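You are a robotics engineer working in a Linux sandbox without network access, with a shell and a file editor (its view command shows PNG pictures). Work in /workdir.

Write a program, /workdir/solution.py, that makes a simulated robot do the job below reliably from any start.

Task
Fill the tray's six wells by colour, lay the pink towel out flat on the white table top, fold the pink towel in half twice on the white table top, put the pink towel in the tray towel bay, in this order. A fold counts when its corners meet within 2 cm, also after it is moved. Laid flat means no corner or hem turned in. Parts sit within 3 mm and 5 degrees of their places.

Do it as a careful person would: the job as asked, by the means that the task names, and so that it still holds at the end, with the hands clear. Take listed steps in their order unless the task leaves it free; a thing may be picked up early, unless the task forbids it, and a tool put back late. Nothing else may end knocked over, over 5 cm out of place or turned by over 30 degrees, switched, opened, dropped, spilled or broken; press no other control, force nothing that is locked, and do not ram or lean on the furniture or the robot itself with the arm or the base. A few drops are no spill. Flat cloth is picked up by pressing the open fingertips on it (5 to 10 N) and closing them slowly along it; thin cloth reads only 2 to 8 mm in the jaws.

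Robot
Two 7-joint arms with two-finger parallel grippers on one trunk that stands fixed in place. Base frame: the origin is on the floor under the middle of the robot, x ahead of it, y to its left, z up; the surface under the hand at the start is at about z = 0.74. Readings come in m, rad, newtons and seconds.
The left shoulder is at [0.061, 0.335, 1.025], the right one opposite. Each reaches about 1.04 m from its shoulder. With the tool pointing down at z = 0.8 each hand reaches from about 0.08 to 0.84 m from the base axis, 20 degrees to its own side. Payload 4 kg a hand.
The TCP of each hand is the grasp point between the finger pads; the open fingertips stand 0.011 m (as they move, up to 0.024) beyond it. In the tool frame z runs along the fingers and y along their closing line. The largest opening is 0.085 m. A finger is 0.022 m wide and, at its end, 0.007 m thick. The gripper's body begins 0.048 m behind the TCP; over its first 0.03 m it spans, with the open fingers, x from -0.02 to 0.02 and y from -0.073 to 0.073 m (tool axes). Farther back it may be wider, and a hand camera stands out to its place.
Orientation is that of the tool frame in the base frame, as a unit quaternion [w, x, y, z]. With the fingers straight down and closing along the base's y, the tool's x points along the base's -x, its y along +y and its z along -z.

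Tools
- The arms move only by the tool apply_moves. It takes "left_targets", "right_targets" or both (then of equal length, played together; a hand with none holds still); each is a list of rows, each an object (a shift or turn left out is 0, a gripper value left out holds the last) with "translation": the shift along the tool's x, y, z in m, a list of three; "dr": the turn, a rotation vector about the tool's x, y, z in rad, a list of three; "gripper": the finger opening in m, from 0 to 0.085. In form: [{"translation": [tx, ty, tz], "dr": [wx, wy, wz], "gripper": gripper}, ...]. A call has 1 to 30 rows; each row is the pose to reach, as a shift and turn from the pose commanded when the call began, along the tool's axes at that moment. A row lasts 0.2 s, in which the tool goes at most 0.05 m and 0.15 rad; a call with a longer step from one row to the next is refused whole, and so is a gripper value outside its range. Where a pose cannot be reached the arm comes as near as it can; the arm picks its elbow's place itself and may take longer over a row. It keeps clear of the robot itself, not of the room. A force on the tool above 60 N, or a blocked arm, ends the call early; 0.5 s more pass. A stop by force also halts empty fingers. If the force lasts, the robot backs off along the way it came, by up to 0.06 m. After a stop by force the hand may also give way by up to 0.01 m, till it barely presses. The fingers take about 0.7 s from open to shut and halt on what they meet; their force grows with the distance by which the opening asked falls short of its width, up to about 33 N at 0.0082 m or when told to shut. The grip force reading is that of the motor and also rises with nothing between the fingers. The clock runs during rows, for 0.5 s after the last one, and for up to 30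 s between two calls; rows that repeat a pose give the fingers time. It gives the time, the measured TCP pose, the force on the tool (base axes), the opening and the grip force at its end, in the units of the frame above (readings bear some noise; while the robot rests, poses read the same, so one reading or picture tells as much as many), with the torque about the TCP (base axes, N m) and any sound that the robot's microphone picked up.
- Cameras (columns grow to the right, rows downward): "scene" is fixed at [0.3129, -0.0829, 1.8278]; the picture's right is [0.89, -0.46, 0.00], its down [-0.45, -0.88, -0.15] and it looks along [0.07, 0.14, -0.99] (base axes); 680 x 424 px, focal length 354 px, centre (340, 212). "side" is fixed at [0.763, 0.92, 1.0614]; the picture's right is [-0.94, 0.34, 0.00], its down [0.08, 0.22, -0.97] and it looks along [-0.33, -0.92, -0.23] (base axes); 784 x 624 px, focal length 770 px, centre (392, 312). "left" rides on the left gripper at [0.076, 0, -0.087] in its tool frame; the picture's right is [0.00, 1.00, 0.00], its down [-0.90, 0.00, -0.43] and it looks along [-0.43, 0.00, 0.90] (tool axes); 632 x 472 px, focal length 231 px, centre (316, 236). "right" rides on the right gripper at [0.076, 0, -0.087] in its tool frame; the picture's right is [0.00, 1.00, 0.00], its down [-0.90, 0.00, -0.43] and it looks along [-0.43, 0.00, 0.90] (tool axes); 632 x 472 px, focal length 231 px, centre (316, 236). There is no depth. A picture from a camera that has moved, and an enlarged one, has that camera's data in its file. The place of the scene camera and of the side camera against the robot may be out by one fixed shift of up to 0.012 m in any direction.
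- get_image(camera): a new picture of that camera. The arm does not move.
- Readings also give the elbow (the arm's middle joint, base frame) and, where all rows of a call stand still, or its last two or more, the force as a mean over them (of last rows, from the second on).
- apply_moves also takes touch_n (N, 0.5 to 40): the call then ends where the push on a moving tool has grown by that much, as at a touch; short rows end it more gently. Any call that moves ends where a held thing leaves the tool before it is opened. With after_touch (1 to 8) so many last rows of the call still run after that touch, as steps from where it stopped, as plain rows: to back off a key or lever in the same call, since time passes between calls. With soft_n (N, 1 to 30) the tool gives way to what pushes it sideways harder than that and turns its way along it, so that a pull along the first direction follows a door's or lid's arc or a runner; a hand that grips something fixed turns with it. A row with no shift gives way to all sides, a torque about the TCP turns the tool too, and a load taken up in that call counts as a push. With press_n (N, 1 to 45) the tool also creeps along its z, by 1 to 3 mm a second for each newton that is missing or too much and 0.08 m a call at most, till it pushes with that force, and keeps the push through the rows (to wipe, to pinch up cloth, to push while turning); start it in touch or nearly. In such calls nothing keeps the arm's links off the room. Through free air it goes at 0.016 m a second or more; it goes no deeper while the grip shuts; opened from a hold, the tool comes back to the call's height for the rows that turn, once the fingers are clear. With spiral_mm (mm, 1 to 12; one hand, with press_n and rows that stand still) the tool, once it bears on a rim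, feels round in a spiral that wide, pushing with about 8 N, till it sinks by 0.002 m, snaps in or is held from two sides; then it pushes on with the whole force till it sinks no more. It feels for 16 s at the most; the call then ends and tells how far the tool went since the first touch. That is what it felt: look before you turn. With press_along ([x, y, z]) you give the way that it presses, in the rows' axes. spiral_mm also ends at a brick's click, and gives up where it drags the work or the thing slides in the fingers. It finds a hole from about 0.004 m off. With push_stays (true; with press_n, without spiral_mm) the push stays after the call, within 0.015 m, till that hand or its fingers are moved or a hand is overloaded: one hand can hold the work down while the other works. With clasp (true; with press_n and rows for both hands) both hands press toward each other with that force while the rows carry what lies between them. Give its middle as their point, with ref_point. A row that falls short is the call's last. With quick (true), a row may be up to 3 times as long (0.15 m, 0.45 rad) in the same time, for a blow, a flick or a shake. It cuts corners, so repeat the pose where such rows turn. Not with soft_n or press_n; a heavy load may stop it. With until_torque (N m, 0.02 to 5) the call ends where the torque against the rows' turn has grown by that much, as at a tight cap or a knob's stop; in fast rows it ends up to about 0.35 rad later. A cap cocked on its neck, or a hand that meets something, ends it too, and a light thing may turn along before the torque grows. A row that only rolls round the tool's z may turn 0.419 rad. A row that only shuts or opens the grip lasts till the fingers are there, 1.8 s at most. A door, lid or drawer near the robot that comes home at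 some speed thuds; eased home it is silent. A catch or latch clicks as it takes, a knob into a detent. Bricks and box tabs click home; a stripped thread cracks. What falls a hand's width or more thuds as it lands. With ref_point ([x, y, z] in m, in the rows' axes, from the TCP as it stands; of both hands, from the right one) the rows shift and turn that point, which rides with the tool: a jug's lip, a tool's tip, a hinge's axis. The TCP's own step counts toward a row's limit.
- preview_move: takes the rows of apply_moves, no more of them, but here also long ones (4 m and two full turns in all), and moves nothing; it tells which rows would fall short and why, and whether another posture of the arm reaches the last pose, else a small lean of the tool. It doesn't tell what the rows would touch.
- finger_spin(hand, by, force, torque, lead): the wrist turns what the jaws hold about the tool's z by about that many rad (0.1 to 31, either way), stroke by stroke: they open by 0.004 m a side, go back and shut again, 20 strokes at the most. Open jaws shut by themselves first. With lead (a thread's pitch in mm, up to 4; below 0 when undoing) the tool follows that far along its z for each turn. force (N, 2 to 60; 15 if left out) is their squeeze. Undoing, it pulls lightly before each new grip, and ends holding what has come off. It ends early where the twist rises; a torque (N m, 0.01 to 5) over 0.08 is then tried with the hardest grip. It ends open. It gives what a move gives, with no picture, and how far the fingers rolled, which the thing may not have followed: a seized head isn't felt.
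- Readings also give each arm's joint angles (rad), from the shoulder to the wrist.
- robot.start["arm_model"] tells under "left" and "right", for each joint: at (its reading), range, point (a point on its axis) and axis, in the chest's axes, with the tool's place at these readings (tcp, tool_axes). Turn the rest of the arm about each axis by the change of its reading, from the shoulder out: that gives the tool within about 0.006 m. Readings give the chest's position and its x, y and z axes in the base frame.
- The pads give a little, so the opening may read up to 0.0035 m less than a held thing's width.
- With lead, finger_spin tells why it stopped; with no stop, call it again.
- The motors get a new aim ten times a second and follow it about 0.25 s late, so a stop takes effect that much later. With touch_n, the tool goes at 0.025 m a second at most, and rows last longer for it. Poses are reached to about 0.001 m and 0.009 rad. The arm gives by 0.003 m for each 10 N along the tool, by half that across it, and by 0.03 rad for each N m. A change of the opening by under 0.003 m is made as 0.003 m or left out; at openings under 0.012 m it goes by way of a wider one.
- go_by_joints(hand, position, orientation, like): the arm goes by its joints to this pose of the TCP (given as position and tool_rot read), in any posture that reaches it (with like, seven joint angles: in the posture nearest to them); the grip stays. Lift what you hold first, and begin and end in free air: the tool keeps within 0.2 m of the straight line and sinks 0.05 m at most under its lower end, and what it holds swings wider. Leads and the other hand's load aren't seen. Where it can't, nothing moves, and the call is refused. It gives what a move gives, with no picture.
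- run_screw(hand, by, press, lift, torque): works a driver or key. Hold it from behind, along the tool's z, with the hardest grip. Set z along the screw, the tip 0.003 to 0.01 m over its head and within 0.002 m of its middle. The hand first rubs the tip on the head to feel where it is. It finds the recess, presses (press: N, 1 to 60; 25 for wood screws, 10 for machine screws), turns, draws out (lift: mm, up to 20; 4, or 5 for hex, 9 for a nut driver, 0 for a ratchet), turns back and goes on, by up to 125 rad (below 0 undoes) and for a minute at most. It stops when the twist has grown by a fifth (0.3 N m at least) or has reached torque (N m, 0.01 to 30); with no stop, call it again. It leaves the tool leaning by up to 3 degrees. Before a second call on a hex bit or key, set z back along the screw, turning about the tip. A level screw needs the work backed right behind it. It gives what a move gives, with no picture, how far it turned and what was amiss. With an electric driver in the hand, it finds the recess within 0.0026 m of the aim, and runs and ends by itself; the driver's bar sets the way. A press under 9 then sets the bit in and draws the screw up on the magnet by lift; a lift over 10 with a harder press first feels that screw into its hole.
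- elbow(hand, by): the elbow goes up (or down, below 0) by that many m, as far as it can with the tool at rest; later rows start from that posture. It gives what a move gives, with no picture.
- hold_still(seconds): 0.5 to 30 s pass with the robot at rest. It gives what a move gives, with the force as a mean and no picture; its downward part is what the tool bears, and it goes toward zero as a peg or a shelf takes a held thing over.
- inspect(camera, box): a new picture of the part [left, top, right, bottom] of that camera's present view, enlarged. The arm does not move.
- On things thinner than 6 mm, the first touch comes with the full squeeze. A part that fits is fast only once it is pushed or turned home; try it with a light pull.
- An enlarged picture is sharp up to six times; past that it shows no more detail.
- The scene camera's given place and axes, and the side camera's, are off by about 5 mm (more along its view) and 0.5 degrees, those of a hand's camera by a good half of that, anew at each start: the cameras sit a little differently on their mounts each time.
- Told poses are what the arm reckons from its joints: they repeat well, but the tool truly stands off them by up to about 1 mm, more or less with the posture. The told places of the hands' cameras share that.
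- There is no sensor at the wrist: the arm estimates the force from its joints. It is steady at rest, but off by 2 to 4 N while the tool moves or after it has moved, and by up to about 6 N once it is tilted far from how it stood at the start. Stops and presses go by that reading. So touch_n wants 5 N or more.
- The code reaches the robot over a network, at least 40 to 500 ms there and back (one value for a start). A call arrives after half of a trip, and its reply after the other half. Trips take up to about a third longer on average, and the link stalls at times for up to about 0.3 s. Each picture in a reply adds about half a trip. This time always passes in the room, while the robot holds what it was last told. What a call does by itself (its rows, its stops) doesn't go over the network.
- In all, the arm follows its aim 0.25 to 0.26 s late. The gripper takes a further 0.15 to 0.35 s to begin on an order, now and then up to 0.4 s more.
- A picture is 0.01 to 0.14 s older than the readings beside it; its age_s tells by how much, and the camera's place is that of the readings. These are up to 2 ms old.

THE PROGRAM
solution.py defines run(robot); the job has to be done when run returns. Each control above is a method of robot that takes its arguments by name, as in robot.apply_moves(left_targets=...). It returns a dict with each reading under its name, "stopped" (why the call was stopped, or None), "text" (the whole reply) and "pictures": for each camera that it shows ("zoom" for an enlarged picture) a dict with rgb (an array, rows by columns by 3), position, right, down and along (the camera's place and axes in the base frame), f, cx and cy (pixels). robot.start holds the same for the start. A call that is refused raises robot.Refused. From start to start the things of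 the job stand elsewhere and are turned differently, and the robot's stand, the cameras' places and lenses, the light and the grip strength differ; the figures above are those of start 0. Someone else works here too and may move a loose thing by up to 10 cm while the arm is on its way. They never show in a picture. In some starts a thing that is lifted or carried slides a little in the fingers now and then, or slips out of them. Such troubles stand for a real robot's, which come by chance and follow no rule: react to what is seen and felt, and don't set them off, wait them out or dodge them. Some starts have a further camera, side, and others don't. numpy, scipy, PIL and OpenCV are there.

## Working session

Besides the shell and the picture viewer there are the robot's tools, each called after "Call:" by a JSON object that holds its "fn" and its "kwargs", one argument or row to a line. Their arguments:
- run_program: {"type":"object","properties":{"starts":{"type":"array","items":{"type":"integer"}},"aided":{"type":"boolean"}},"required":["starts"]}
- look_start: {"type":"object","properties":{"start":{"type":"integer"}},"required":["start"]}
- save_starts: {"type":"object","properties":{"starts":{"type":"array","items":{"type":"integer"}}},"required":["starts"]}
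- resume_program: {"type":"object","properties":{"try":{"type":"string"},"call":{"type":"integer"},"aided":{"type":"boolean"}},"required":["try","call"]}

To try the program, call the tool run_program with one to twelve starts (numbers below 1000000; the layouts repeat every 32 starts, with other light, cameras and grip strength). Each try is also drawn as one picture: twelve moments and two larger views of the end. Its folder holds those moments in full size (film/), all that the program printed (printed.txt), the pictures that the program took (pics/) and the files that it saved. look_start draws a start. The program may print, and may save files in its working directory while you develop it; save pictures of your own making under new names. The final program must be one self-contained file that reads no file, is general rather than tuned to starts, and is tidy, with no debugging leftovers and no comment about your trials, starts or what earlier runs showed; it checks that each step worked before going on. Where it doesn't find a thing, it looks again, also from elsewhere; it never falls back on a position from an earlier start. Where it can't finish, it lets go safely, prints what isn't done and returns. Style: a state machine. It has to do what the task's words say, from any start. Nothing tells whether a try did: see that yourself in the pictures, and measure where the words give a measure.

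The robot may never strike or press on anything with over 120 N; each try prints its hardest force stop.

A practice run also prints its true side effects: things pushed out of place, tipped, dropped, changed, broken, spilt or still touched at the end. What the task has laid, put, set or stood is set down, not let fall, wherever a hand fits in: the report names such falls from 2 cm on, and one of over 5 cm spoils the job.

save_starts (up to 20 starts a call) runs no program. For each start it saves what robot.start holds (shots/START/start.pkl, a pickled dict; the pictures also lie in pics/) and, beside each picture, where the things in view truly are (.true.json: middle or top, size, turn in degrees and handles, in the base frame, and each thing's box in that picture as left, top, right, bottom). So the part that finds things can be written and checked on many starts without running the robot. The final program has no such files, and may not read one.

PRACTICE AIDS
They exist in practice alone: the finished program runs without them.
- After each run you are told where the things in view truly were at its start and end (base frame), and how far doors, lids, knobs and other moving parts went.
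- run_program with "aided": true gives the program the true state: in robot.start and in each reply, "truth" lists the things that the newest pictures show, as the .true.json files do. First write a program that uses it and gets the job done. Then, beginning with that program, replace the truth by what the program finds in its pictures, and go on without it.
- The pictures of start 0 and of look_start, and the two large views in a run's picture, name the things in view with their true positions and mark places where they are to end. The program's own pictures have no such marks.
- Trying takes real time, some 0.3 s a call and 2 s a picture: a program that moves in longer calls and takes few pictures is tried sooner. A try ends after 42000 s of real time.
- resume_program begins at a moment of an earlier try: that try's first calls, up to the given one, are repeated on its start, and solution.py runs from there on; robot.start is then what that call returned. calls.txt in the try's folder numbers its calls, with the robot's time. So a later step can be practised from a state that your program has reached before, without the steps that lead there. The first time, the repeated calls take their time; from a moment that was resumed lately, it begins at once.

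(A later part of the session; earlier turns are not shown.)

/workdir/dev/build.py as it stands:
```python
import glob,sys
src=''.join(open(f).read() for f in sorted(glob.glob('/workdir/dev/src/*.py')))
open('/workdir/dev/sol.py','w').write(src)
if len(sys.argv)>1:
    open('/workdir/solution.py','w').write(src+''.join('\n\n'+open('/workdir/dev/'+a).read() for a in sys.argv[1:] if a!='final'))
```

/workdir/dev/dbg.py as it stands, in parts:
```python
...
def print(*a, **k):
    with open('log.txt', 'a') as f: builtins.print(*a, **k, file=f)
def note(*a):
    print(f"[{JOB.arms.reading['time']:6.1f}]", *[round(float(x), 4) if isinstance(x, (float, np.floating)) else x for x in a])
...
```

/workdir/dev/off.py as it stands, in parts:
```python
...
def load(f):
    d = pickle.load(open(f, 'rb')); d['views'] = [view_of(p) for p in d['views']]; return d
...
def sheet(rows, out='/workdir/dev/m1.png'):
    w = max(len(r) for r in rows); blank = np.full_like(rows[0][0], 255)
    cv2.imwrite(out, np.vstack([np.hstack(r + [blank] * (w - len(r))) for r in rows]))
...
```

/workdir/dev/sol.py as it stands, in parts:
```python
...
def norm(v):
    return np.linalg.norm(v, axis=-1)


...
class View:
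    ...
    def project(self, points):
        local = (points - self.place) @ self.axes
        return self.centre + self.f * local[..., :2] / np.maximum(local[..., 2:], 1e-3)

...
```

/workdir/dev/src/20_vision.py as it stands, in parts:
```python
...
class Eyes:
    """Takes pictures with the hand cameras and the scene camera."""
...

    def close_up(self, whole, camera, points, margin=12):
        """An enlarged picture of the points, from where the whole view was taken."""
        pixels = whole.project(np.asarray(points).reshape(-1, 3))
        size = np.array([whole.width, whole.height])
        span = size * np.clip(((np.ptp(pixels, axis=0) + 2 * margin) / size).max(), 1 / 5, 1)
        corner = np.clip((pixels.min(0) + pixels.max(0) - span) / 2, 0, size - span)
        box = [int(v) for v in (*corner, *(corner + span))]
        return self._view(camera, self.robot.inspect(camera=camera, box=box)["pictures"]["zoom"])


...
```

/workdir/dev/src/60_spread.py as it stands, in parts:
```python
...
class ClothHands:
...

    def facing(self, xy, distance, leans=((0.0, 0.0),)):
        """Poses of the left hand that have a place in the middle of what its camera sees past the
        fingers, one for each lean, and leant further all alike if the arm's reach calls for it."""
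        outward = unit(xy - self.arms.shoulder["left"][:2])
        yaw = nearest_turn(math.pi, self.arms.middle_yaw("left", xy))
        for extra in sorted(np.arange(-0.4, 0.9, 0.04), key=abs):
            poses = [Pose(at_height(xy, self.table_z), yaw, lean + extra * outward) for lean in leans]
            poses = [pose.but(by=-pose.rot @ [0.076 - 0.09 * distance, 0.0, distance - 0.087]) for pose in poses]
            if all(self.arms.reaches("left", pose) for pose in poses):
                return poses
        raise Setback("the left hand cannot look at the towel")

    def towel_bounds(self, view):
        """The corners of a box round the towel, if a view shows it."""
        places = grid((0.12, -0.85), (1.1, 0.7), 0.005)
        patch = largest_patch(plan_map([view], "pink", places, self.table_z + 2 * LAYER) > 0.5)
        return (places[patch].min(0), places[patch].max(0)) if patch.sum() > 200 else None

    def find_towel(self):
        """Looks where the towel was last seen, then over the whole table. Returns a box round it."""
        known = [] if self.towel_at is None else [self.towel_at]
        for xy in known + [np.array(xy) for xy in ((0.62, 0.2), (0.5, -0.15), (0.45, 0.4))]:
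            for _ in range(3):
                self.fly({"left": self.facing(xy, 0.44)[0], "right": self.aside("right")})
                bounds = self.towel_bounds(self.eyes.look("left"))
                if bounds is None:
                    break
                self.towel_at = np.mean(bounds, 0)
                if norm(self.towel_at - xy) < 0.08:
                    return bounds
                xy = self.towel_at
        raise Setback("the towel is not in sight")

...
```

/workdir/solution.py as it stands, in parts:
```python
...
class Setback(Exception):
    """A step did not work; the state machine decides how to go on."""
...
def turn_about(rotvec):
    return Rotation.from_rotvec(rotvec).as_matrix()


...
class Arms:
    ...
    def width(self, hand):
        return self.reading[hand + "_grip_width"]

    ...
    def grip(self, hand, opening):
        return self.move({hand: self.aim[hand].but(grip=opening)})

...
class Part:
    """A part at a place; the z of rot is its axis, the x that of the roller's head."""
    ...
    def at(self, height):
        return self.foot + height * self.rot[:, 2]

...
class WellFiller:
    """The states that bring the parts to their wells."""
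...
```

Call:
{"fn": "run_program", "kwargs": {
  "starts": [0,3,9,13,17,21,27,30],
  "aided": true
}}

```text
start 0: the program crashed; ended at 85 s after 52 calls; force stops 0; side effects: none; picture: runs/071_start0/film.png
truly, at the start (base frame, m): green mask cup middle [0.521, 0.371, 0.763], turned -109.0 degrees; orange scrub pot middle [0.536, 0.263, 0.765], turned -120.0 degrees; blue toner flask middle [0.519, 0.06, 0.783], turned -178.0 degrees; black charcoal tub middle [0.4, 0.101, 0.766], turned 156.0 degrees; red balm stick middle [0.407, 0.015, 0.771], turned -91.0 degrees; purple face roller middle [0.727, 0.457, 0.796], turned 141.0 degrees; pink towel middle [0.701, 0.247, 0.758], its own corners [[0.716, 0.259, 0.743], [0.82, 0.229, 0.743], [0.614, 0.176, 0.743], [0.686, 0.359, 0.748]], 37% lying open; white table top top [0.558, -0.206, 0.74], turned 90.0 degrees; tray towel bay top [0.34, 0.275, 0.745], turned 90.0 degrees; roller holder middle [0.598, 0.444, 0.753], turned -90.0 degrees; facial tray middle [0.34, 0.319, 0.752], turned -90.0 degrees
truly, at the end (base frame, m): green mask cup middle [0.521, 0.371, 0.763], turned -109.0 degrees; orange scrub pot middle [0.536, 0.263, 0.765], turned -120.0 degrees; blue toner flask middle [0.519, 0.06, 0.783], turned -178.0 degrees; black charcoal tub middle [0.255, 0.417, 0.771], turned -129.0 degrees; red balm stick middle [0.346, 0.434, 0.77], turned -103.0 degrees; purple face roller middle [0.727, 0.457, 0.796], turned 141.0 degrees; pink towel middle [0.701, 0.247, 0.758], its own corners [[0.716, 0.259, 0.743], [0.82, 0.229, 0.743], [0.614, 0.176, 0.743], [0.686, 0.359, 0.748]], 37% lying open; white table top top [0.558, -0.206, 0.74], turned 90.0 degrees; tray towel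 bay top [0.34, 0.275, 0.745], turned 90.0 degrees; folded grey t-shirt middle [0.412, -0.74, 0.769], turned -89.0 degrees; folded grey t-shirt middle [0.429, -0.735, 0.749], turned -91.0 degrees
Traceback (most recent call last):
  File "solution.py", line 2245, in run
    JOB.run()
    ~~~~~~~^^
  File "solution.py", line 2118, in run
    state = action()
  File "solution.py", line 2240, in first
    once[w.target] = 1; return drop()
                               ~~~~^^
  File "solution.py", line 2230, in drop
    for pose in eyes.facing(m[:2], 0.29, 0.4 * heading(np.radians([0, 120, 240]))):
                ^^^^^^^^^^^
AttributeError: 'Eyes' object has no attribute 'facing'

start 3: the program crashed; ended at 64 s after 36 calls; force stops 0; side effects: none; picture: runs/071_start3/film.png
truly, at the start (base frame, m): green mask cup middle [0.511, 0.274, 0.763], turned -94.0 degrees; orange scrub pot middle [0.58, 0.265, 0.765], turned -85.0 degrees; blue toner flask middle [0.761, 0.356, 0.783], turned 35.0 degrees; black charcoal tub middle [0.499, -0.05, 0.766], turned 168.0 degrees; red balm stick middle [0.525, 0.207, 0.771], turned -36.0 degrees; purple face roller middle [0.403, -0.033, 0.796], turned 44.0 degrees; pink towel middle [0.743, 0.14, 0.759], its own corners [[0.757, 0.147, 0.743], [0.849, 0.086, 0.748], [0.616, 0.049, 0.743], [0.734, 0.268, 0.744]], 36% lying open; white table top top [0.558, -0.306, 0.74], turned 90.0 degrees; tray towel bay top [0.34, 0.175, 0.745], turned 90.0 degrees; facial tray middle [0.34, 0.219, 0.752], turned -90.0 degrees; roller holder middle [0.598, 0.344, 0.753], turned -90.0 degrees
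truly, at the end (base frame, m): green mask cup middle [0.511, 0.274, 0.763], turned -94.0 degrees; orange scrub pot middle [0.58, 0.265, 0.765], turned -85.0 degrees; blue toner flask middle [0.761, 0.356, 0.783], turned 35.0 degrees; black charcoal tub middle [0.288, 0.232, 0.771], turned -169.0 degrees; red balm stick middle [0.525, 0.207, 0.771], turned -36.0 degrees; purple face roller middle [0.403, -0.033, 0.796], turned 44.0 degrees; pink towel middle [0.743, 0.14, 0.759], its own corners [[0.757, 0.147, 0.743], [0.849, 0.086, 0.748], [0.616, 0.049, 0.743], [0.734, 0.268, 0.744]], 36% lying open; white table top top [0.558, -0.306, 0.74], turned 90.0 degrees; tray towel bay top [0.34, 0.175, 0.745], turned 90.0 degrees; facial tray middle [0.34, 0.219, 0.752], turned -90.0 degrees
Traceback (most recent call last):
  File "solution.py", line 2245, in run
    JOB.run()
    ~~~~~~~^^
  File "solution.py", line 2118, in run
    state = action()
  File "solution.py", line 2240, in first
    once[w.target] = 1; return drop()
                               ~~~~^^
  File "solution.py", line 2230, in drop
    for pose in eyes.facing(m[:2], 0.29, 0.4 * heading(np.radians([0, 120, 240]))):
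                ^^^^^^^^^^^
AttributeError: 'Eyes' object has no attribute 'facing'

start 9: the program crashed; ended at 65 s after 36 calls; force stops 0; side effects: none; picture: runs/071_start9/film.png
truly, at the start (base frame, m): green mask cup middle [0.5, 0.358, 0.763], turned -94.0 degrees; orange scrub pot middle [0.562, 0.266, 0.765], turned -179.0 degrees; blue toner flask middle [0.537, 0.144, 0.783], turned -68.0 degrees; black charcoal tub middle [0.49, -0.073, 0.766], turned -114.0 degrees; red balm stick middle [0.533, 0.008, 0.771], turned 6.0 degrees; purple face roller middle [0.732, 0.35, 0.796], turned 13.0 degrees; pink towel middle [0.724, 0.131, 0.759], its own corners [[0.738, 0.145, 0.743], [0.842, 0.105, 0.749], [0.62, 0.026, 0.743], [0.678, 0.264, 0.743]], 38% lying open; white table top top [0.558, -0.306, 0.74], turned 90.0 degrees; tray towel bay top [0.34, 0.175, 0.745], turned 90.0 degrees; roller holder middle [0.598, 0.344, 0.753], turned -90.0 degrees; facial tray middle [0.34, 0.219, 0.752], turned -90.0 degrees
truly, at the end (base frame, m): green mask cup middle [0.5, 0.358, 0.763], turned -94.0 degrees; orange scrub pot middle [0.562, 0.266, 0.765], turned -179.0 degrees; blue toner flask middle [0.537, 0.144, 0.783], turned -68.0 degrees; black charcoal tub middle [0.504, -0.023, 0.757], turned -77.0 degrees; red balm stick middle [0.533, 0.008, 0.771], turned 6.0 degrees; purple face roller middle [0.732, 0.35, 0.796], turned 13.0 degrees; pink towel middle [0.724, 0.131, 0.759], its own corners [[0.738, 0.145, 0.743], [0.842, 0.105, 0.749], [0.62, 0.026, 0.743], [0.678, 0.264, 0.743]], 38% lying open; white table top top [0.558, -0.306, 0.74], turned 90.0 degrees; tray towel bay top [0.34, 0.175, 0.745], turned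 90.0 degrees; facial tray middle [0.34, 0.219, 0.752], turned -90.0 degrees
Traceback (most recent call last):
  File "solution.py", line 2245, in run
    JOB.run()
    ~~~~~~~^^
  File "solution.py", line 2118, in run
    state = action()
  File "solution.py", line 2240, in first
    once[w.target] = 1; return drop()
                               ~~~~^^
  File "solution.py", line 2230, in drop
    for pose in eyes.facing(m[:2], 0.29, 0.4 * heading(np.radians([0, 120, 240]))):
                ^^^^^^^^^^^
AttributeError: 'Eyes' object has no attribute 'facing'

start 13: the program crashed; ended at 106 s after 52 calls; force stops 0; side effects: none; picture: runs/071_start13/film.png
truly, at the start (base frame, m): green mask cup middle [0.566, 0.438, 0.763], turned -95.0 degrees; orange scrub pot middle [0.612, 0.349, 0.765], turned 128.0 degrees; blue toner flask middle [0.517, 0.057, 0.783], turned -87.0 degrees; black charcoal tub middle [0.58, 0.269, 0.766], turned 64.0 degrees; red balm stick middle [0.487, 0.005, 0.771], turned -134.0 degrees; purple face roller middle [0.729, 0.458, 0.796], turned -23.0 degrees; pink towel middle [0.798, 0.235, 0.759], its own corners [[0.811, 0.245, 0.743], [0.913, 0.222, 0.753], [0.701, 0.142, 0.743], [0.79, 0.338, 0.757]], 32% lying open; white table top top [0.608, -0.206, 0.74], turned 90.0 degrees; tray towel bay top [0.39, 0.275, 0.745], turned 90.0 degrees; facial tray middle [0.39, 0.319, 0.752], turned -90.0 degrees; roller holder middle [0.648, 0.443, 0.753], turned -90.0 degrees
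truly, at the end (base frame, m): green mask cup middle [0.566, 0.438, 0.763], turned -95.0 degrees; orange scrub pot middle [0.612, 0.349, 0.765], turned 128.0 degrees; blue toner flask middle [0.517, 0.057, 0.783], turned -87.0 degrees; black charcoal tub middle [0.305, 0.416, 0.771], turned 63.0 degrees; red balm stick middle [0.421, 0.105, 0.751], turned -141.0 degrees; purple face roller middle [0.729, 0.458, 0.796], turned -23.0 degrees; pink towel middle [0.798, 0.235, 0.759], its own corners [[0.811, 0.245, 0.743], [0.913, 0.222, 0.753], [0.701, 0.142, 0.743], [0.79, 0.338, 0.757]], 32% lying open; white table top top [0.608, -0.206, 0.74], turned 90.0 degrees; tray towel bay top [0.39, 0.274, 0.745], turned 90.0 degrees; folded grey t-shirt middle [0.462, -0.74, 0.769], turned -89.0 degrees; folded grey t-shirt middle [0.479, -0.735, 0.749], turned -91.0 degrees
Traceback (most recent call last):
  File "solution.py", line 2245, in run
    JOB.run()
    ~~~~~~~^^
  File "solution.py", line 2118, in run
    state = action()
  File "solution.py", line 2240, in first
    once[w.target] = 1; return drop()
                               ~~~~^^
  File "solution.py", line 2230, in drop
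    for pose in eyes.facing(m[:2], 0.29, 0.4 * heading(np.radians([0, 120, 240]))):
                ^^^^^^^^^^^
AttributeError: 'Eyes' object has no attribute 'facing'

start 17: the program crashed; ended at 90 s after 52 calls; force stops 0; side effects: none; picture: runs/071_start17/film.png
truly, at the start (base frame, m): green mask cup middle [0.503, 0.418, 0.763], turned -94.0 degrees; orange scrub pot middle [0.483, 0.278, 0.765], turned 87.0 degrees; blue toner flask middle [0.545, -0.03, 0.783], turned -178.0 degrees; black charcoal tub middle [0.533, 0.17, 0.766], turned -114.0 degrees; red balm stick middle [0.543, 0.268, 0.771], turned -74.0 degrees; purple face roller middle [0.712, 0.409, 0.796], turned 163.0 degrees; pink towel middle [0.74, 0.197, 0.759], its own corners [[0.755, 0.204, 0.743], [0.859, 0.183, 0.75], [0.655, 0.112, 0.743], [0.723, 0.304, 0.751]], 36% lying open; white table top top [0.558, -0.256, 0.74], turned 90.0 degrees; tray towel bay top [0.34, 0.225, 0.745], turned 90.0 degrees; roller holder middle [0.598, 0.393, 0.753], turned -90.0 degrees; facial tray middle [0.34, 0.269, 0.752], turned -90.0 degrees
truly, at the end (base frame, m): green mask cup middle [0.503, 0.418, 0.763], turned -94.0 degrees; orange scrub pot middle [0.483, 0.278, 0.765], turned 87.0 degrees; blue toner flask middle [0.545, -0.03, 0.783], turned -178.0 degrees; black charcoal tub middle [0.257, 0.367, 0.771], turned -52.0 degrees; red balm stick middle [0.547, 0.296, 0.751], turned -78.0 degrees; purple face roller middle [0.712, 0.409, 0.796], turned 163.0 degrees; pink towel middle [0.74, 0.197, 0.759], its own corners [[0.755, 0.204, 0.743], [0.859, 0.183, 0.75], [0.655, 0.112, 0.743], [0.723, 0.304, 0.751]], 36% lying open; white table top top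 [0.558, -0.256, 0.74], turned 90.0 degrees; tray towel bay top [0.34, 0.225, 0.745], turned 90.0 degrees; folded grey t-shirt middle [0.412, -0.79, 0.769], turned -89.0 degrees; folded grey t-shirt middle [0.429, -0.785, 0.749], turned -91.0 degrees
Traceback (most recent call last):
  File "solution.py", line 2245, in run
    JOB.run()
    ~~~~~~~^^
  File "solution.py", line 2118, in run
    state = action()
  File "solution.py", line 2240, in first
    once[w.target] = 1; return drop()
                               ~~~~^^
  File "solution.py", line 2230, in drop
    for pose in eyes.facing(m[:2], 0.29, 0.4 * heading(np.radians([0, 120, 240]))):
                ^^^^^^^^^^^
AttributeError: 'Eyes' object has no attribute 'facing'

start 21: the program crashed; ended at 69 s after 36 calls; force stops 0; side effects: none; picture: runs/071_start21/film.png
truly, at the start (base frame, m): green mask cup middle [0.502, 0.398, 0.763], turned -109.0 degrees; orange scrub pot middle [0.501, 0.253, 0.765], turned -117.0 degrees; blue toner flask middle [0.518, 0.166, 0.783], turned 152.0 degrees; black charcoal tub middle [0.549, -0.117, 0.766], turned 99.0 degrees; red balm stick middle [0.613, -0.103, 0.771], turned -82.0 degrees; purple face roller middle [0.668, 0.011, 0.796], turned 70.0 degrees; pink towel middle [0.713, 0.125, 0.759], its own corners [[0.723, 0.132, 0.743], [0.825, 0.089, 0.745], [0.602, 0.029, 0.743], [0.684, 0.255, 0.743]], 37% lying open; white table top top [0.558, -0.306, 0.74], turned 90.0 degrees; tray towel bay top [0.34, 0.175, 0.745], turned 90.0 degrees; roller holder middle [0.598, 0.344, 0.753], turned -90.0 degrees; facial tray middle [0.34, 0.219, 0.752], turned -90.0 degrees
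truly, at the end (base frame, m): green mask cup middle [0.502, 0.398, 0.763], turned -109.0 degrees; orange scrub pot middle [0.501, 0.253, 0.765], turned -117.0 degrees; blue toner flask middle [0.518, 0.166, 0.783], turned 152.0 degrees; black charcoal tub middle [0.457, 0.004, 0.766], turned 83.0 degrees; red balm stick middle [0.613, -0.103, 0.771], turned -82.0 degrees; purple face roller middle [0.668, 0.011, 0.796], turned 70.0 degrees; pink towel middle [0.713, 0.125, 0.759], its own corners [[0.723, 0.132, 0.743], [0.825, 0.089, 0.745], [0.602, 0.029, 0.743], [0.684, 0.255, 0.743]], 37% lying open; white table top top [0.558, -0.306, 0.74], turned 90.0 degrees; tray towel bay top [0.34, 0.175, 0.745], turned 90.0 degrees; facial tray middle [0.34, 0.219, 0.752], turned -90.0 degrees
Traceback (most recent call last):
  File "solution.py", line 2245, in run
    JOB.run()
    ~~~~~~~^^
  File "solution.py", line 2118, in run
    state = action()
  File "solution.py", line 2240, in first
    once[w.target] = 1; return drop()
                               ~~~~^^
  File "solution.py", line 2230, in drop
    for pose in eyes.facing(m[:2], 0.29, 0.4 * heading(np.radians([0, 120, 240]))):
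                ^^^^^^^^^^^
AttributeError: 'Eyes' object has no attribute 'facing'

start 27: the program crashed; ended at 107 s after 50 calls; force stops 0; side effects: none; picture: runs/071_start27/film.png
truly, at the start (base frame, m): green mask cup middle [0.502, 0.338, 0.763], turned 33.0 degrees; orange scrub pot middle [0.539, 0.157, 0.765], turned 9.0 degrees; blue toner flask middle [0.674, 0.356, 0.783], turned 5.0 degrees; black charcoal tub middle [0.587, 0.015, 0.766], turned 110.0 degrees; red balm stick middle [0.589, -0.092, 0.771], turned 169.0 degrees; purple face roller middle [0.573, 0.265, 0.796], turned 75.0 degrees; pink towel middle [0.746, 0.134, 0.759], its own corners [[0.756, 0.145, 0.743], [0.857, 0.094, 0.747], [0.643, 0.069, 0.743], [0.73, 0.261, 0.744]], 37% lying open; white table top top [0.558, -0.306, 0.74], turned 90.0 degrees; tray towel bay top [0.34, 0.175, 0.745], turned 90.0 degrees; roller holder middle [0.598, 0.343, 0.753], turned -90.0 degrees; facial tray middle [0.34, 0.219, 0.752], turned -90.0 degrees
truly, at the end (base frame, m): green mask cup middle [0.511, 0.274, 0.763], turned 33.0 degrees; orange scrub pot middle [0.539, 0.157, 0.765], turned 9.0 degrees; blue toner flask middle [0.674, 0.356, 0.783], turned 5.0 degrees; black charcoal tub middle [0.395, 0.166, 0.762], turned 43.0 degrees; red balm stick middle [0.589, -0.092, 0.771], turned 169.0 degrees; purple face roller middle [0.573, 0.265, 0.796], turned 75.0 degrees; pink towel middle [0.746, 0.134, 0.759], its own corners [[0.756, 0.145, 0.743], [0.857, 0.094, 0.747], [0.643, 0.069, 0.743], [0.73, 0.261, 0.744]], 37% lying open; white table top top [0.558, -0.306, 0.74], turned 90.0 degrees; tray towel bay top [0.34, 0.174, 0.745], turned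 90.0 degrees; facial tray middle [0.34, 0.218, 0.752], turned -90.0 degrees
Traceback (most recent call last):
  File "solution.py", line 2245, in run
    JOB.run()
    ~~~~~~~^^
  File "solution.py", line 2118, in run
    state = action()
  File "solution.py", line 2240, in first
    once[w.target] = 1; return drop()
                               ~~~~^^
  File "solution.py", line 2230, in drop
    for pose in eyes.facing(m[:2], 0.29, 0.4 * heading(np.radians([0, 120, 240]))):
                ^^^^^^^^^^^
AttributeError: 'Eyes' object has no attribute 'facing'

start 30: the program crashed; ended at 64 s after 36 calls; force stops 0; side effects: none; picture: runs/071_start30/film.png
truly, at the start (base frame, m): green mask cup middle [0.519, 0.308, 0.763], turned -84.0 degrees; orange scrub pot middle [0.603, -0.048, 0.765], turned -25.0 degrees; blue toner flask middle [0.713, 0.345, 0.783], turned -60.0 degrees; black charcoal tub middle [0.511, 0.2, 0.766], turned 166.0 degrees; red balm stick middle [0.42, -0.033, 0.771], turned 152.0 degrees; purple face roller middle [0.607, 0.361, 0.8], turned -90.0 degrees; pink towel middle [0.701, 0.18, 0.759], its own corners [[0.709, 0.195, 0.743], [0.813, 0.145, 0.748], [0.602, 0.055, 0.743], [0.668, 0.311, 0.744]], 36% lying open; white table top top [0.558, -0.306, 0.74], turned 90.0 degrees; tray towel bay top [0.34, 0.175, 0.745], turned 90.0 degrees; facial tray middle [0.34, 0.219, 0.752], turned -90.0 degrees; roller holder middle [0.607, 0.36, 0.753], turned -90.0 degrees
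truly, at the end (base frame, m): green mask cup middle [0.519, 0.308, 0.763], turned -84.0 degrees; orange scrub pot middle [0.603, -0.048, 0.765], turned -25.0 degrees; blue toner flask middle [0.713, 0.345, 0.783], turned -60.0 degrees; black charcoal tub middle [0.288, 0.301, 0.79], turned 171.0 degrees; red balm stick middle [0.42, -0.033, 0.771], turned 152.0 degrees; purple face roller middle [0.607, 0.361, 0.8], turned -90.0 degrees; pink towel middle [0.701, 0.18, 0.759], its own corners [[0.709, 0.195, 0.743], [0.813, 0.145, 0.748], [0.602, 0.055, 0.743], [0.668, 0.311, 0.744]], 36% lying open; white table top top [0.558, -0.306, 0.74], turned 90.0 degrees; tray towel bay top [0.34, 0.175, 0.745], turned 90.0 degrees; facial tray middle [0.34, 0.219, 0.752], turned -90.0 degrees
Traceback (most recent call last):
  File "solution.py", line 2245, in run
    JOB.run()
    ~~~~~~~^^
  File "solution.py", line 2118, in run
    state = action()
  File "solution.py", line 2240, in first
    once[w.target] = 1; return drop()
                               ~~~~^^
  File "solution.py", line 2230, in drop
    for pose in eyes.facing(m[:2], 0.29, 0.4 * heading(np.radians([0, 120, 240]))):
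                ^^^^^^^^^^^
AttributeError: 'Eyes' object has no attribute 'facing'
```

```bash
cd /workdir/dev; cat > ed.py <<'EOF'
"""usage: python3 ed.py <<< blocks:  @@ file / old text / ==> / new text"""
import sys, glob
text = sys.stdin.read(); files = {}
for block in text.split('\n@@ ')[1:] if not text.startswith('@@ ') else ('\n' + text).split('\n@@ ')[1:]:
    name, rest = block.split('\n', 1); f = glob.glob('/workdir/dev/src/' + name.strip() + '*')[0]
    old, new = (rest + '\n').split('\n==>\n'); new = new.rstrip('\n') if not new.endswith('<<\n') and not new.endswith('<<\n\n') else new.rstrip('\n')[:-2]
    s = files.get(f) or open(f).read()
    if '\n...\n' in old:
        a, b = old.split('\n...\n'); assert s.count(a) == 1, (f, a, s.count(a)); i = s.index(a); j = s.index(b, i + len(a)) + len(b); s = s[:i] + new + s[j:]
    else:
        assert s.count(old) == 1, (f, old, s.count(old)); s = s.replace(old, new)
    files[f] = s
for f, s in files.items(): open(f, 'w').write(s)
print('edited', len(files))
EOF
python3 ed.py <<'EOF'
@@ 40
SQUEEZE = 0.004
==>
SQUEEZES = (0.004, 0.0075)      # by how much the jaws are told to close past a part, first and if that is weak
FIRM_GRIP = 15.0
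@@ 40
        arms.grip(hand, kind.grip_width - SQUEEZE)
...
part")
==>
        self.close_on(kind.grip_width)
@@ 40
    def has_part(self):
...
> 6
==>
    def close_on(self, width):
        """Closes the jaws on a part of a known width till the grip is firm."""
        for squeeze in SQUEEZES:
            self.arms.grip(self.hand, width - squeeze)
            note('grip', self.arms.width(self.hand) - width, self.arms.reading[self.hand + "_grasp_force"])
            if self.arms.reading[self.hand + "_grasp_force"] > FIRM_GRIP:
                break
        if not self.has_part() or self.arms.width(self.hand) > width + 0.004:
            raise Setback(f"the jaws missed the {self.target} part")

    def has_part(self):
        return self.arms.width(self.hand) > self.arms.opening[self.hand] + 0.0012
@@ 40
        fitted, share = part.best_fitted(view, freedoms, np.outer([0, -0.007, 0.007], across))
==>
        swings = np.outer([0, -0.07, 0.07] if part.kind.has_head else [0], across)
        fitted, share = part.best_fitted(view, freedoms, np.outer([0, -0.007, 0.007], across), swings)
@@ 40
        if rise < -0.004:
==>
        if rise < -0.008:
@@ 30
    def best_fitted(self, view, freedoms, offsets):
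...
for offset in offsets]
==>
    def turned(self, rotvec, height):
        """The part, turned about the place on its axis at a height."""
        rot = turn_about(rotvec) @ self.rot
        return Part(self.kind, self.at(height) - height * rot[:, 2], rot)

    def best_fitted(self, view, freedoms, offsets, swings=np.zeros((1, 3))):
        """The best of several fits that begin at offsets from here, and swung about the place of the grip."""
        fits = [Part(self.kind, self.foot + offset, self.rot).turned(swing, self.kind.grip_at).fitted(view, freedoms, 0.005)
                for offset in offsets for swing in swings]
EOF
python3 - <<'EOF'
S = 'src/60_spread.py'
s = open(S).read()
a = s.index('    def facing(self'); b = s.index('    def towel_bounds')
open(S, 'w').write((s[:a] + s[b:]).replace('self.facing(', 'self.eyes.facing('))
fac = s[a:b].replace('the left hand cannot look at the towel', 'the left hand cannot look there')
v = open('src/20_vision.py').read()
open('src/20_vision.py', 'w').write(v.replace('    def close_up(self', fac + '    def close_up(self'))
EOF
python3 build.py dbg.py e50.py; cd ..; python3 -c "
import solution as s; print(s.Eyes.facing, s.WellFiller.close_on, s.Part.turned)"; grep -n "SQUEEZE" dev/src/40*
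```

```text
edited 2
<function Eyes.facing at 0x7fe7cde3a480> <function WellFiller.close_on at 0x7fe7cda18ea0> <function Part.turned at 0x7fe7cde3b420>
8:SQUEEZES = (0.004, 0.0075)      # by how much the jaws are told to close past a part, first and if that is weak
254:        for squeeze in SQUEEZES:
```

Call:
{"fn": "run_program", "kwargs": {
  "starts": [0,3,9,17,21,27],
  "aided": true
}}

```text
start 0: the program ran to its end; ended at 235 s after 181 calls; force stops 0; side effects: none; picture: runs/072_start0/film.png
truly, at the start (base frame, m): green mask cup middle [0.521, 0.371, 0.763], turned -109.0 degrees; orange scrub pot middle [0.536, 0.263, 0.765], turned -120.0 degrees; blue toner flask middle [0.519, 0.06, 0.783], turned -178.0 degrees; black charcoal tub middle [0.4, 0.101, 0.766], turned 156.0 degrees; red balm stick middle [0.407, 0.015, 0.771], turned -91.0 degrees; purple face roller middle [0.727, 0.457, 0.796], turned 141.0 degrees; pink towel middle [0.701, 0.247, 0.758], its own corners [[0.716, 0.259, 0.743], [0.82, 0.229, 0.743], [0.614, 0.176, 0.743], [0.686, 0.359, 0.748]], 37% lying open; white table top top [0.558, -0.206, 0.74], turned 90.0 degrees; tray towel bay top [0.34, 0.275, 0.745], turned 90.0 degrees; roller holder middle [0.598, 0.444, 0.753], turned -90.0 degrees; facial tray middle [0.34, 0.319, 0.752], turned -90.0 degrees
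truly, at the end (base frame, m): green mask cup middle [0.397, 0.4, 0.787], turned -95.0 degrees; orange scrub pot middle [0.301, 0.445, 0.789], turned -84.0 degrees; blue toner flask middle [0.307, 0.312, 0.759], turned 24.0 degrees; black charcoal tub middle [0.254, 0.417, 0.771], turned -144.0 degrees; red balm stick middle [0.298, 0.409, 0.778], turned 47.0 degrees; purple face roller middle [0.421, 0.344, 0.763], turned 148.0 degrees; pink towel middle [0.701, 0.247, 0.758], its own corners [[0.716, 0.259, 0.743], [0.82, 0.229, 0.743], [0.614, 0.176, 0.743], [0.686, 0.359, 0.748]], 37% lying open; white table top top [0.558, -0.206, 0.74], turned 90.0 degrees; tray towel bay top [0.34, 0.275, 0.745], turned 90.0 degrees; facial tray middle [0.34, 0.319, 0.752], turned -90.0 degrees; roller holder middle [0.598, 0.444, 0.753], turned -90.0 degrees; folded grey t-shirt middle [0.412, -0.74, 0.769], turned -89.0 degrees; folded grey t-shirt middle [0.429, -0.735, 0.749], turned -91.0 degrees

start 3: the program ran to its end; ended at 225 s after 168 calls; force stops 0; side effects: none; picture: runs/072_start3/film.png
truly, at the start (base frame, m): green mask cup middle [0.511, 0.274, 0.763], turned -94.0 degrees; orange scrub pot middle [0.58, 0.265, 0.765], turned -85.0 degrees; blue toner flask middle [0.761, 0.356, 0.783], turned 35.0 degrees; black charcoal tub middle [0.499, -0.05, 0.766], turned 168.0 degrees; red balm stick middle [0.525, 0.207, 0.771], turned -36.0 degrees; purple face roller middle [0.403, -0.033, 0.796], turned 44.0 degrees; pink towel middle [0.743, 0.14, 0.759], its own corners [[0.757, 0.147, 0.743], [0.849, 0.086, 0.748], [0.616, 0.049, 0.743], [0.734, 0.268, 0.744]], 36% lying open; white table top top [0.558, -0.306,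 0.74], turned 90.0 degrees; tray towel bay top [0.34, 0.175, 0.745], turned 90.0 degrees; facial tray middle [0.34, 0.219, 0.752], turned -90.0 degrees; roller holder middle [0.598, 0.344, 0.753], turned -90.0 degrees
truly, at the end (base frame, m): green mask cup middle [0.517, 0.293, 0.767], turned -91.0 degrees; orange scrub pot middle [0.352, 0.343, 0.77], turned -83.0 degrees; blue toner flask middle [0.586, 0.307, 0.754], turned 76.0 degrees; black charcoal tub middle [0.373, 0.096, 0.761], turned 90.0 degrees; red balm stick middle [0.292, 0.35, 0.776], turned 9.0 degrees; purple face roller middle [0.326, 0.158, 0.753], turned 64.0 degrees; pink towel middle [0.743, 0.14, 0.759], its own corners [[0.757, 0.147, 0.743], [0.849, 0.086, 0.748], [0.616, 0.049, 0.743], [0.734, 0.268, 0.744]], 36% lying open; white table top top [0.558, -0.306, 0.74], turned 90.0 degrees; tray towel bay top [0.34, 0.175, 0.745], turned 90.0 degrees; facial tray middle [0.34, 0.219, 0.752], turned -90.0 degrees; roller holder middle [0.598, 0.344, 0.753], turned -90.0 degrees

start 9: the program ran to its end; ended at 126 s after 86 calls; force stops 0; side effects: none; picture: runs/072_start9/film.png
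truly, at the start (base frame, m): green mask cup middle [0.5, 0.358, 0.763], turned -94.0 degrees; orange scrub pot middle [0.562, 0.266, 0.765], turned -179.0 degrees; blue toner flask middle [0.537, 0.144, 0.783], turned -68.0 degrees; black charcoal tub middle [0.49, -0.073, 0.766], turned -114.0 degrees; red balm stick middle [0.533, 0.008, 0.771], turned 6.0 degrees; purple face roller middle [0.732, 0.35, 0.796], turned 13.0 degrees; pink towel middle [0.724, 0.131, 0.759], its own corners [[0.738, 0.145, 0.743], [0.842, 0.105, 0.749], [0.62, 0.026, 0.743], [0.678, 0.264, 0.743]], 38% lying open; white table top top [0.558, -0.306, 0.74], turned 90.0 degrees; tray towel bay top [0.34, 0.175, 0.745], turned 90.0 degrees; roller holder middle [0.598, 0.344, 0.753], turned -90.0 degrees; facial tray middle [0.34, 0.219, 0.752], turned -90.0 degrees
truly, at the end (base frame, m): green mask cup middle [0.5, 0.358, 0.763], turned -94.0 degrees; orange scrub pot middle [0.562, 0.266, 0.765], turned -179.0 degrees; blue toner flask middle [0.569, 0.213, 0.754], turned -39.0 degrees; black charcoal tub middle [0.519, -0.035, 0.757], turned -66.0 degrees; red balm stick middle [0.368, 0.215, 0.776], turned 17.0 degrees; purple face roller middle [0.732, 0.35, 0.796], turned 13.0 degrees; pink towel middle [0.724, 0.131, 0.759], its own corners [[0.738, 0.145, 0.743], [0.842, 0.105, 0.749], [0.62, 0.026, 0.743], [0.678, 0.264, 0.743]], 38% lying open; white table top top [0.558, -0.306, 0.74], turned 90.0 degrees; tray towel bay top [0.34, 0.175, 0.745], turned 90.0 degrees; roller holder middle [0.598, 0.344, 0.753], turned -90.0 degrees; facial tray middle [0.34, 0.219, 0.752], turned -90.0 degrees

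start 17: the program ran to its end; ended at 261 s after 188 calls; force stops 0; side effects: none; picture: runs/072_start17/film.png
truly, at the start (base frame, m): green mask cup middle [0.503, 0.418, 0.763], turned -94.0 degrees; orange scrub pot middle [0.483, 0.278, 0.765], turned 87.0 degrees; blue toner flask middle [0.545, -0.03, 0.783], turned -178.0 degrees; black charcoal tub middle [0.533, 0.17, 0.766], turned -114.0 degrees; red balm stick middle [0.543, 0.268, 0.771], turned -74.0 degrees; purple face roller middle [0.712, 0.409, 0.796], turned 163.0 degrees; pink towel middle [0.74, 0.197, 0.759], its own corners [[0.755, 0.204, 0.743], [0.859, 0.183, 0.75], [0.655, 0.112, 0.743], [0.723, 0.304, 0.751]], 36% lying open; white table top top [0.558, -0.256, 0.74], turned 90.0 degrees; tray towel bay top [0.34, 0.225, 0.745], turned 90.0 degrees; roller holder middle [0.598, 0.393, 0.753], turned -90.0 degrees; facial tray middle [0.34, 0.269, 0.752], turned -90.0 degrees
truly, at the end (base frame, m): green mask cup middle [0.479, 0.406, 0.763], turned -106.0 degrees; orange scrub pot middle [0.506, 0.303, 0.76], turned 90.0 degrees; blue toner flask middle [0.289, 0.342, 0.807], turned -140.0 degrees; black charcoal tub middle [0.255, 0.367, 0.771], turned -67.0 degrees; red balm stick middle [0.584, 0.235, 0.751], turned -125.0 degrees; purple face roller middle [0.676, 0.389, 0.748], turned 88.0 degrees; pink towel middle [0.74, 0.197, 0.759], its own corners [[0.755, 0.204, 0.743], [0.859, 0.183, 0.75], [0.655, 0.112, 0.743], [0.723, 0.304, 0.751]], 36% lying open; white table top top [0.558, -0.256, 0.74], turned 90.0 degrees; tray towel bay top [0.34, 0.225, 0.745], turned 90.0 degrees; roller holder middle [0.594, 0.395, 0.753], turned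 -88.0 degrees; facial tray middle [0.34, 0.269, 0.752], turned -90.0 degrees; folded grey t-shirt middle [0.412, -0.79, 0.769], turned -89.0 degrees; folded grey t-shirt middle [0.429, -0.785, 0.749], turned -91.0 degrees

start 21: the program ran to its end; ended at 275 s after 191 calls; force stops 0; side effects: none; picture: runs/072_start21/film.png
truly, at the start (base frame, m): green mask cup middle [0.502, 0.398, 0.763], turned -109.0 degrees; orange scrub pot middle [0.501, 0.253, 0.765], turned -117.0 degrees; blue toner flask middle [0.518, 0.166, 0.783], turned 152.0 degrees; black charcoal tub middle [0.549, -0.117, 0.766], turned 99.0 degrees; red balm stick middle [0.613, -0.103, 0.771], turned -82.0 degrees; purple face roller middle [0.668, 0.011, 0.796], turned 70.0 degrees; pink towel middle [0.713, 0.125, 0.759], its own corners [[0.723, 0.132, 0.743], [0.825, 0.089, 0.745], [0.602, 0.029, 0.743], [0.684, 0.255, 0.743]], 37% lying open; white table top top [0.558, -0.306, 0.74], turned 90.0 degrees; tray towel bay top [0.34, 0.175, 0.745], turned 90.0 degrees; roller holder middle [0.598, 0.344, 0.753], turned -90.0 degrees; facial tray middle [0.34, 0.219, 0.752], turned -90.0 degrees
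truly, at the end (base frame, m): green mask cup middle [0.356, 0.323, 0.837], turned -130.0 degrees; orange scrub pot middle [0.343, 0.328, 0.789], turned -109.0 degrees; blue toner flask middle [0.414, 0.261, 0.767], turned 85.0 degrees; black charcoal tub middle [0.516, -0.054, 0.757], turned -85.0 degrees; red balm stick middle [0.494, 0.067, 0.751], turned 164.0 degrees; purple face roller middle [0.529, 0.163, 0.748], turned -109.0 degrees; pink towel middle [0.713, 0.125, 0.759], its own corners [[0.723, 0.132, 0.743], [0.825, 0.089, 0.745], [0.602, 0.029, 0.743], [0.684, 0.255, 0.743]], 37% lying open; white table top top [0.558, -0.306, 0.74], turned 90.0 degrees; tray towel bay top [0.34, 0.175, 0.745], turned 90.0 degrees; roller holder middle [0.598, 0.344, 0.753], turned -90.0 degrees; facial tray middle [0.34, 0.219, 0.752], turned -90.0 degrees

start 27: the program ran to its end; ended at 299 s after 168 calls; force stops 0; side effects: none; picture: runs/072_start27/film.png
truly, at the start (base frame, m): green mask cup middle [0.502, 0.338, 0.763], turned 33.0 degrees; orange scrub pot middle [0.539, 0.157, 0.765], turned 9.0 degrees; blue toner flask middle [0.674, 0.356, 0.783], turned 5.0 degrees; black charcoal tub middle [0.587, 0.015, 0.766], turned 110.0 degrees; red balm stick middle [0.589, -0.092, 0.771], turned 169.0 degrees; purple face roller middle [0.573, 0.265, 0.796], turned 75.0 degrees; pink towel middle [0.746, 0.134, 0.759], its own corners [[0.756, 0.145, 0.743], [0.857, 0.094, 0.747], [0.643, 0.069, 0.743], [0.73, 0.261, 0.744]], 37% lying open; white table top top [0.558, -0.306, 0.74], turned 90.0 degrees; tray towel bay top [0.34, 0.175, 0.745], turned 90.0 degrees; roller holder middle [0.598, 0.343, 0.753], turned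 -90.0 degrees; facial tray middle [0.34, 0.219, 0.752], turned -90.0 degrees
truly, at the end (base frame, m): green mask cup middle [0.418, 0.32, 0.779], turned 31.0 degrees; orange scrub pot middle [0.352, 0.343, 0.77], turned 39.0 degrees; blue toner flask middle [0.31, 0.301, 0.788], turned -6.0 degrees; black charcoal tub middle [0.403, 0.17, 0.762], turned 49.0 degrees; red balm stick middle [0.539, 0.033, 0.751], turned -124.0 degrees; purple face roller middle [0.442, 0.284, 0.82], turned 33.0 degrees; pink towel middle [0.746, 0.134, 0.759], its own corners [[0.756, 0.145, 0.743], [0.857, 0.094, 0.747], [0.643, 0.069, 0.743], [0.73, 0.261, 0.744]], 37% lying open; white table top top [0.558, -0.306, 0.74], turned 90.0 degrees; tray towel bay top [0.34, 0.175, 0.745], turned 90.0 degrees; roller holder middle [0.598, 0.343, 0.753], turned -90.0 degrees; facial tray middle [0.34, 0.219, 0.752], turned -90.0 degrees
```

```bash
cd /workdir/dev
grep -h "grip" ../runs/072_*/log.txt | awk '{printf "%.1f/%s ", $(NF-1)*1000, $NF}'; echo; grep -h "held purple\|rise\|:.*part" ../runs/072_*/log.txt | grep -v DROPPED | cut -c1-90 | head -20
cat > t19.py <<'EOF'
from off import *
ims=[]
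for f in sorted(glob.glob(sys.argv[1]+'/k*_fallen.pkl')):
    d=load(f); t=[v for k,v in d['truth'].items() if k.startswith(d['colour'])][0]
    if len(d['views'])<7: print('no near',f); continue
    v=d['views'][4]; c=v.project(np.array(t['centre'])).astype(int); h=int(0.065*v.f/norm(v.place-t['centre']))
    im=cv2.copyMakeBorder(v.raw[...,::-1],300,300,300,300,cv2.BORDER_CONSTANT)[300+c[1]-h:300+c[1]+h,300+c[0]-h:300+c[0]+h]
    im=cv2.resize(im,(260,260),interpolation=cv2.INTER_AREA)
    cv2.putText(im,f.split('start')[1].replace('/k',':')[:-11]+' t%d'%t['tilt'],(4,14),0,.5,(0,255,255),1); ims.append((d['colour'],im))
ims=[i for _,i in sorted(ims,key=lambda x:x[0])]
sheet([ims[i:i+6] for i in range(0,len(ims),6)])
EOF
python3 t19.py '../runs/072_*'
```

```text
-0.3/18.5 -0.4/18.2 0.0/18.5 0.0/18.5 -0.5/18.9 -0.5/18.5 -0.1/17.1 -0.4/16.8 0.0/17.5 0.0/16.5 -0.4/17.3 -0.5/17.6 -0.2/16.9 -0.4/17.4 -0.5/17.5 0.0/16.9 -1.3/17.6 -0.7/17.8 -0.2/21.0 0.0/20.7 -0.5/20.6 -0.3/6.0 -0.3/21.0 -1.2/6.2 -1.2/21.2 -0.9/6.2 -0.9/18.9 -0.1/18.5 -0.4/18.7 -0.4/18.2 -0.4/16.3 0.0/18.3 -0.7/18.6 -0.2/16.8 -0.5/17.2 -0.5/17.9 
[  54.0] rise -19.3371 stopped in row 2 (left hand): the force on the tool changed  err [ 
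grasp: the black part is no longer where it was
[  69.9] rise -19.2112 stopped in row 2 (left hand): the force on the tool changed  err [-
[ 163.4] rise -18.9064 stopped in row 2 (left hand): the force on the tool changed  err [-
[ 193.6] rise -19.0672 stopped in row 2 (left hand): the force on the tool changed  err [-
[  91.8] rise -19.509 stopped in row 2 (left hand): the force on the tool changed  err [ 0
[ 148.1] rise -19.5712 stopped in row 2 (left hand): the force on the tool changed  err [ 
```

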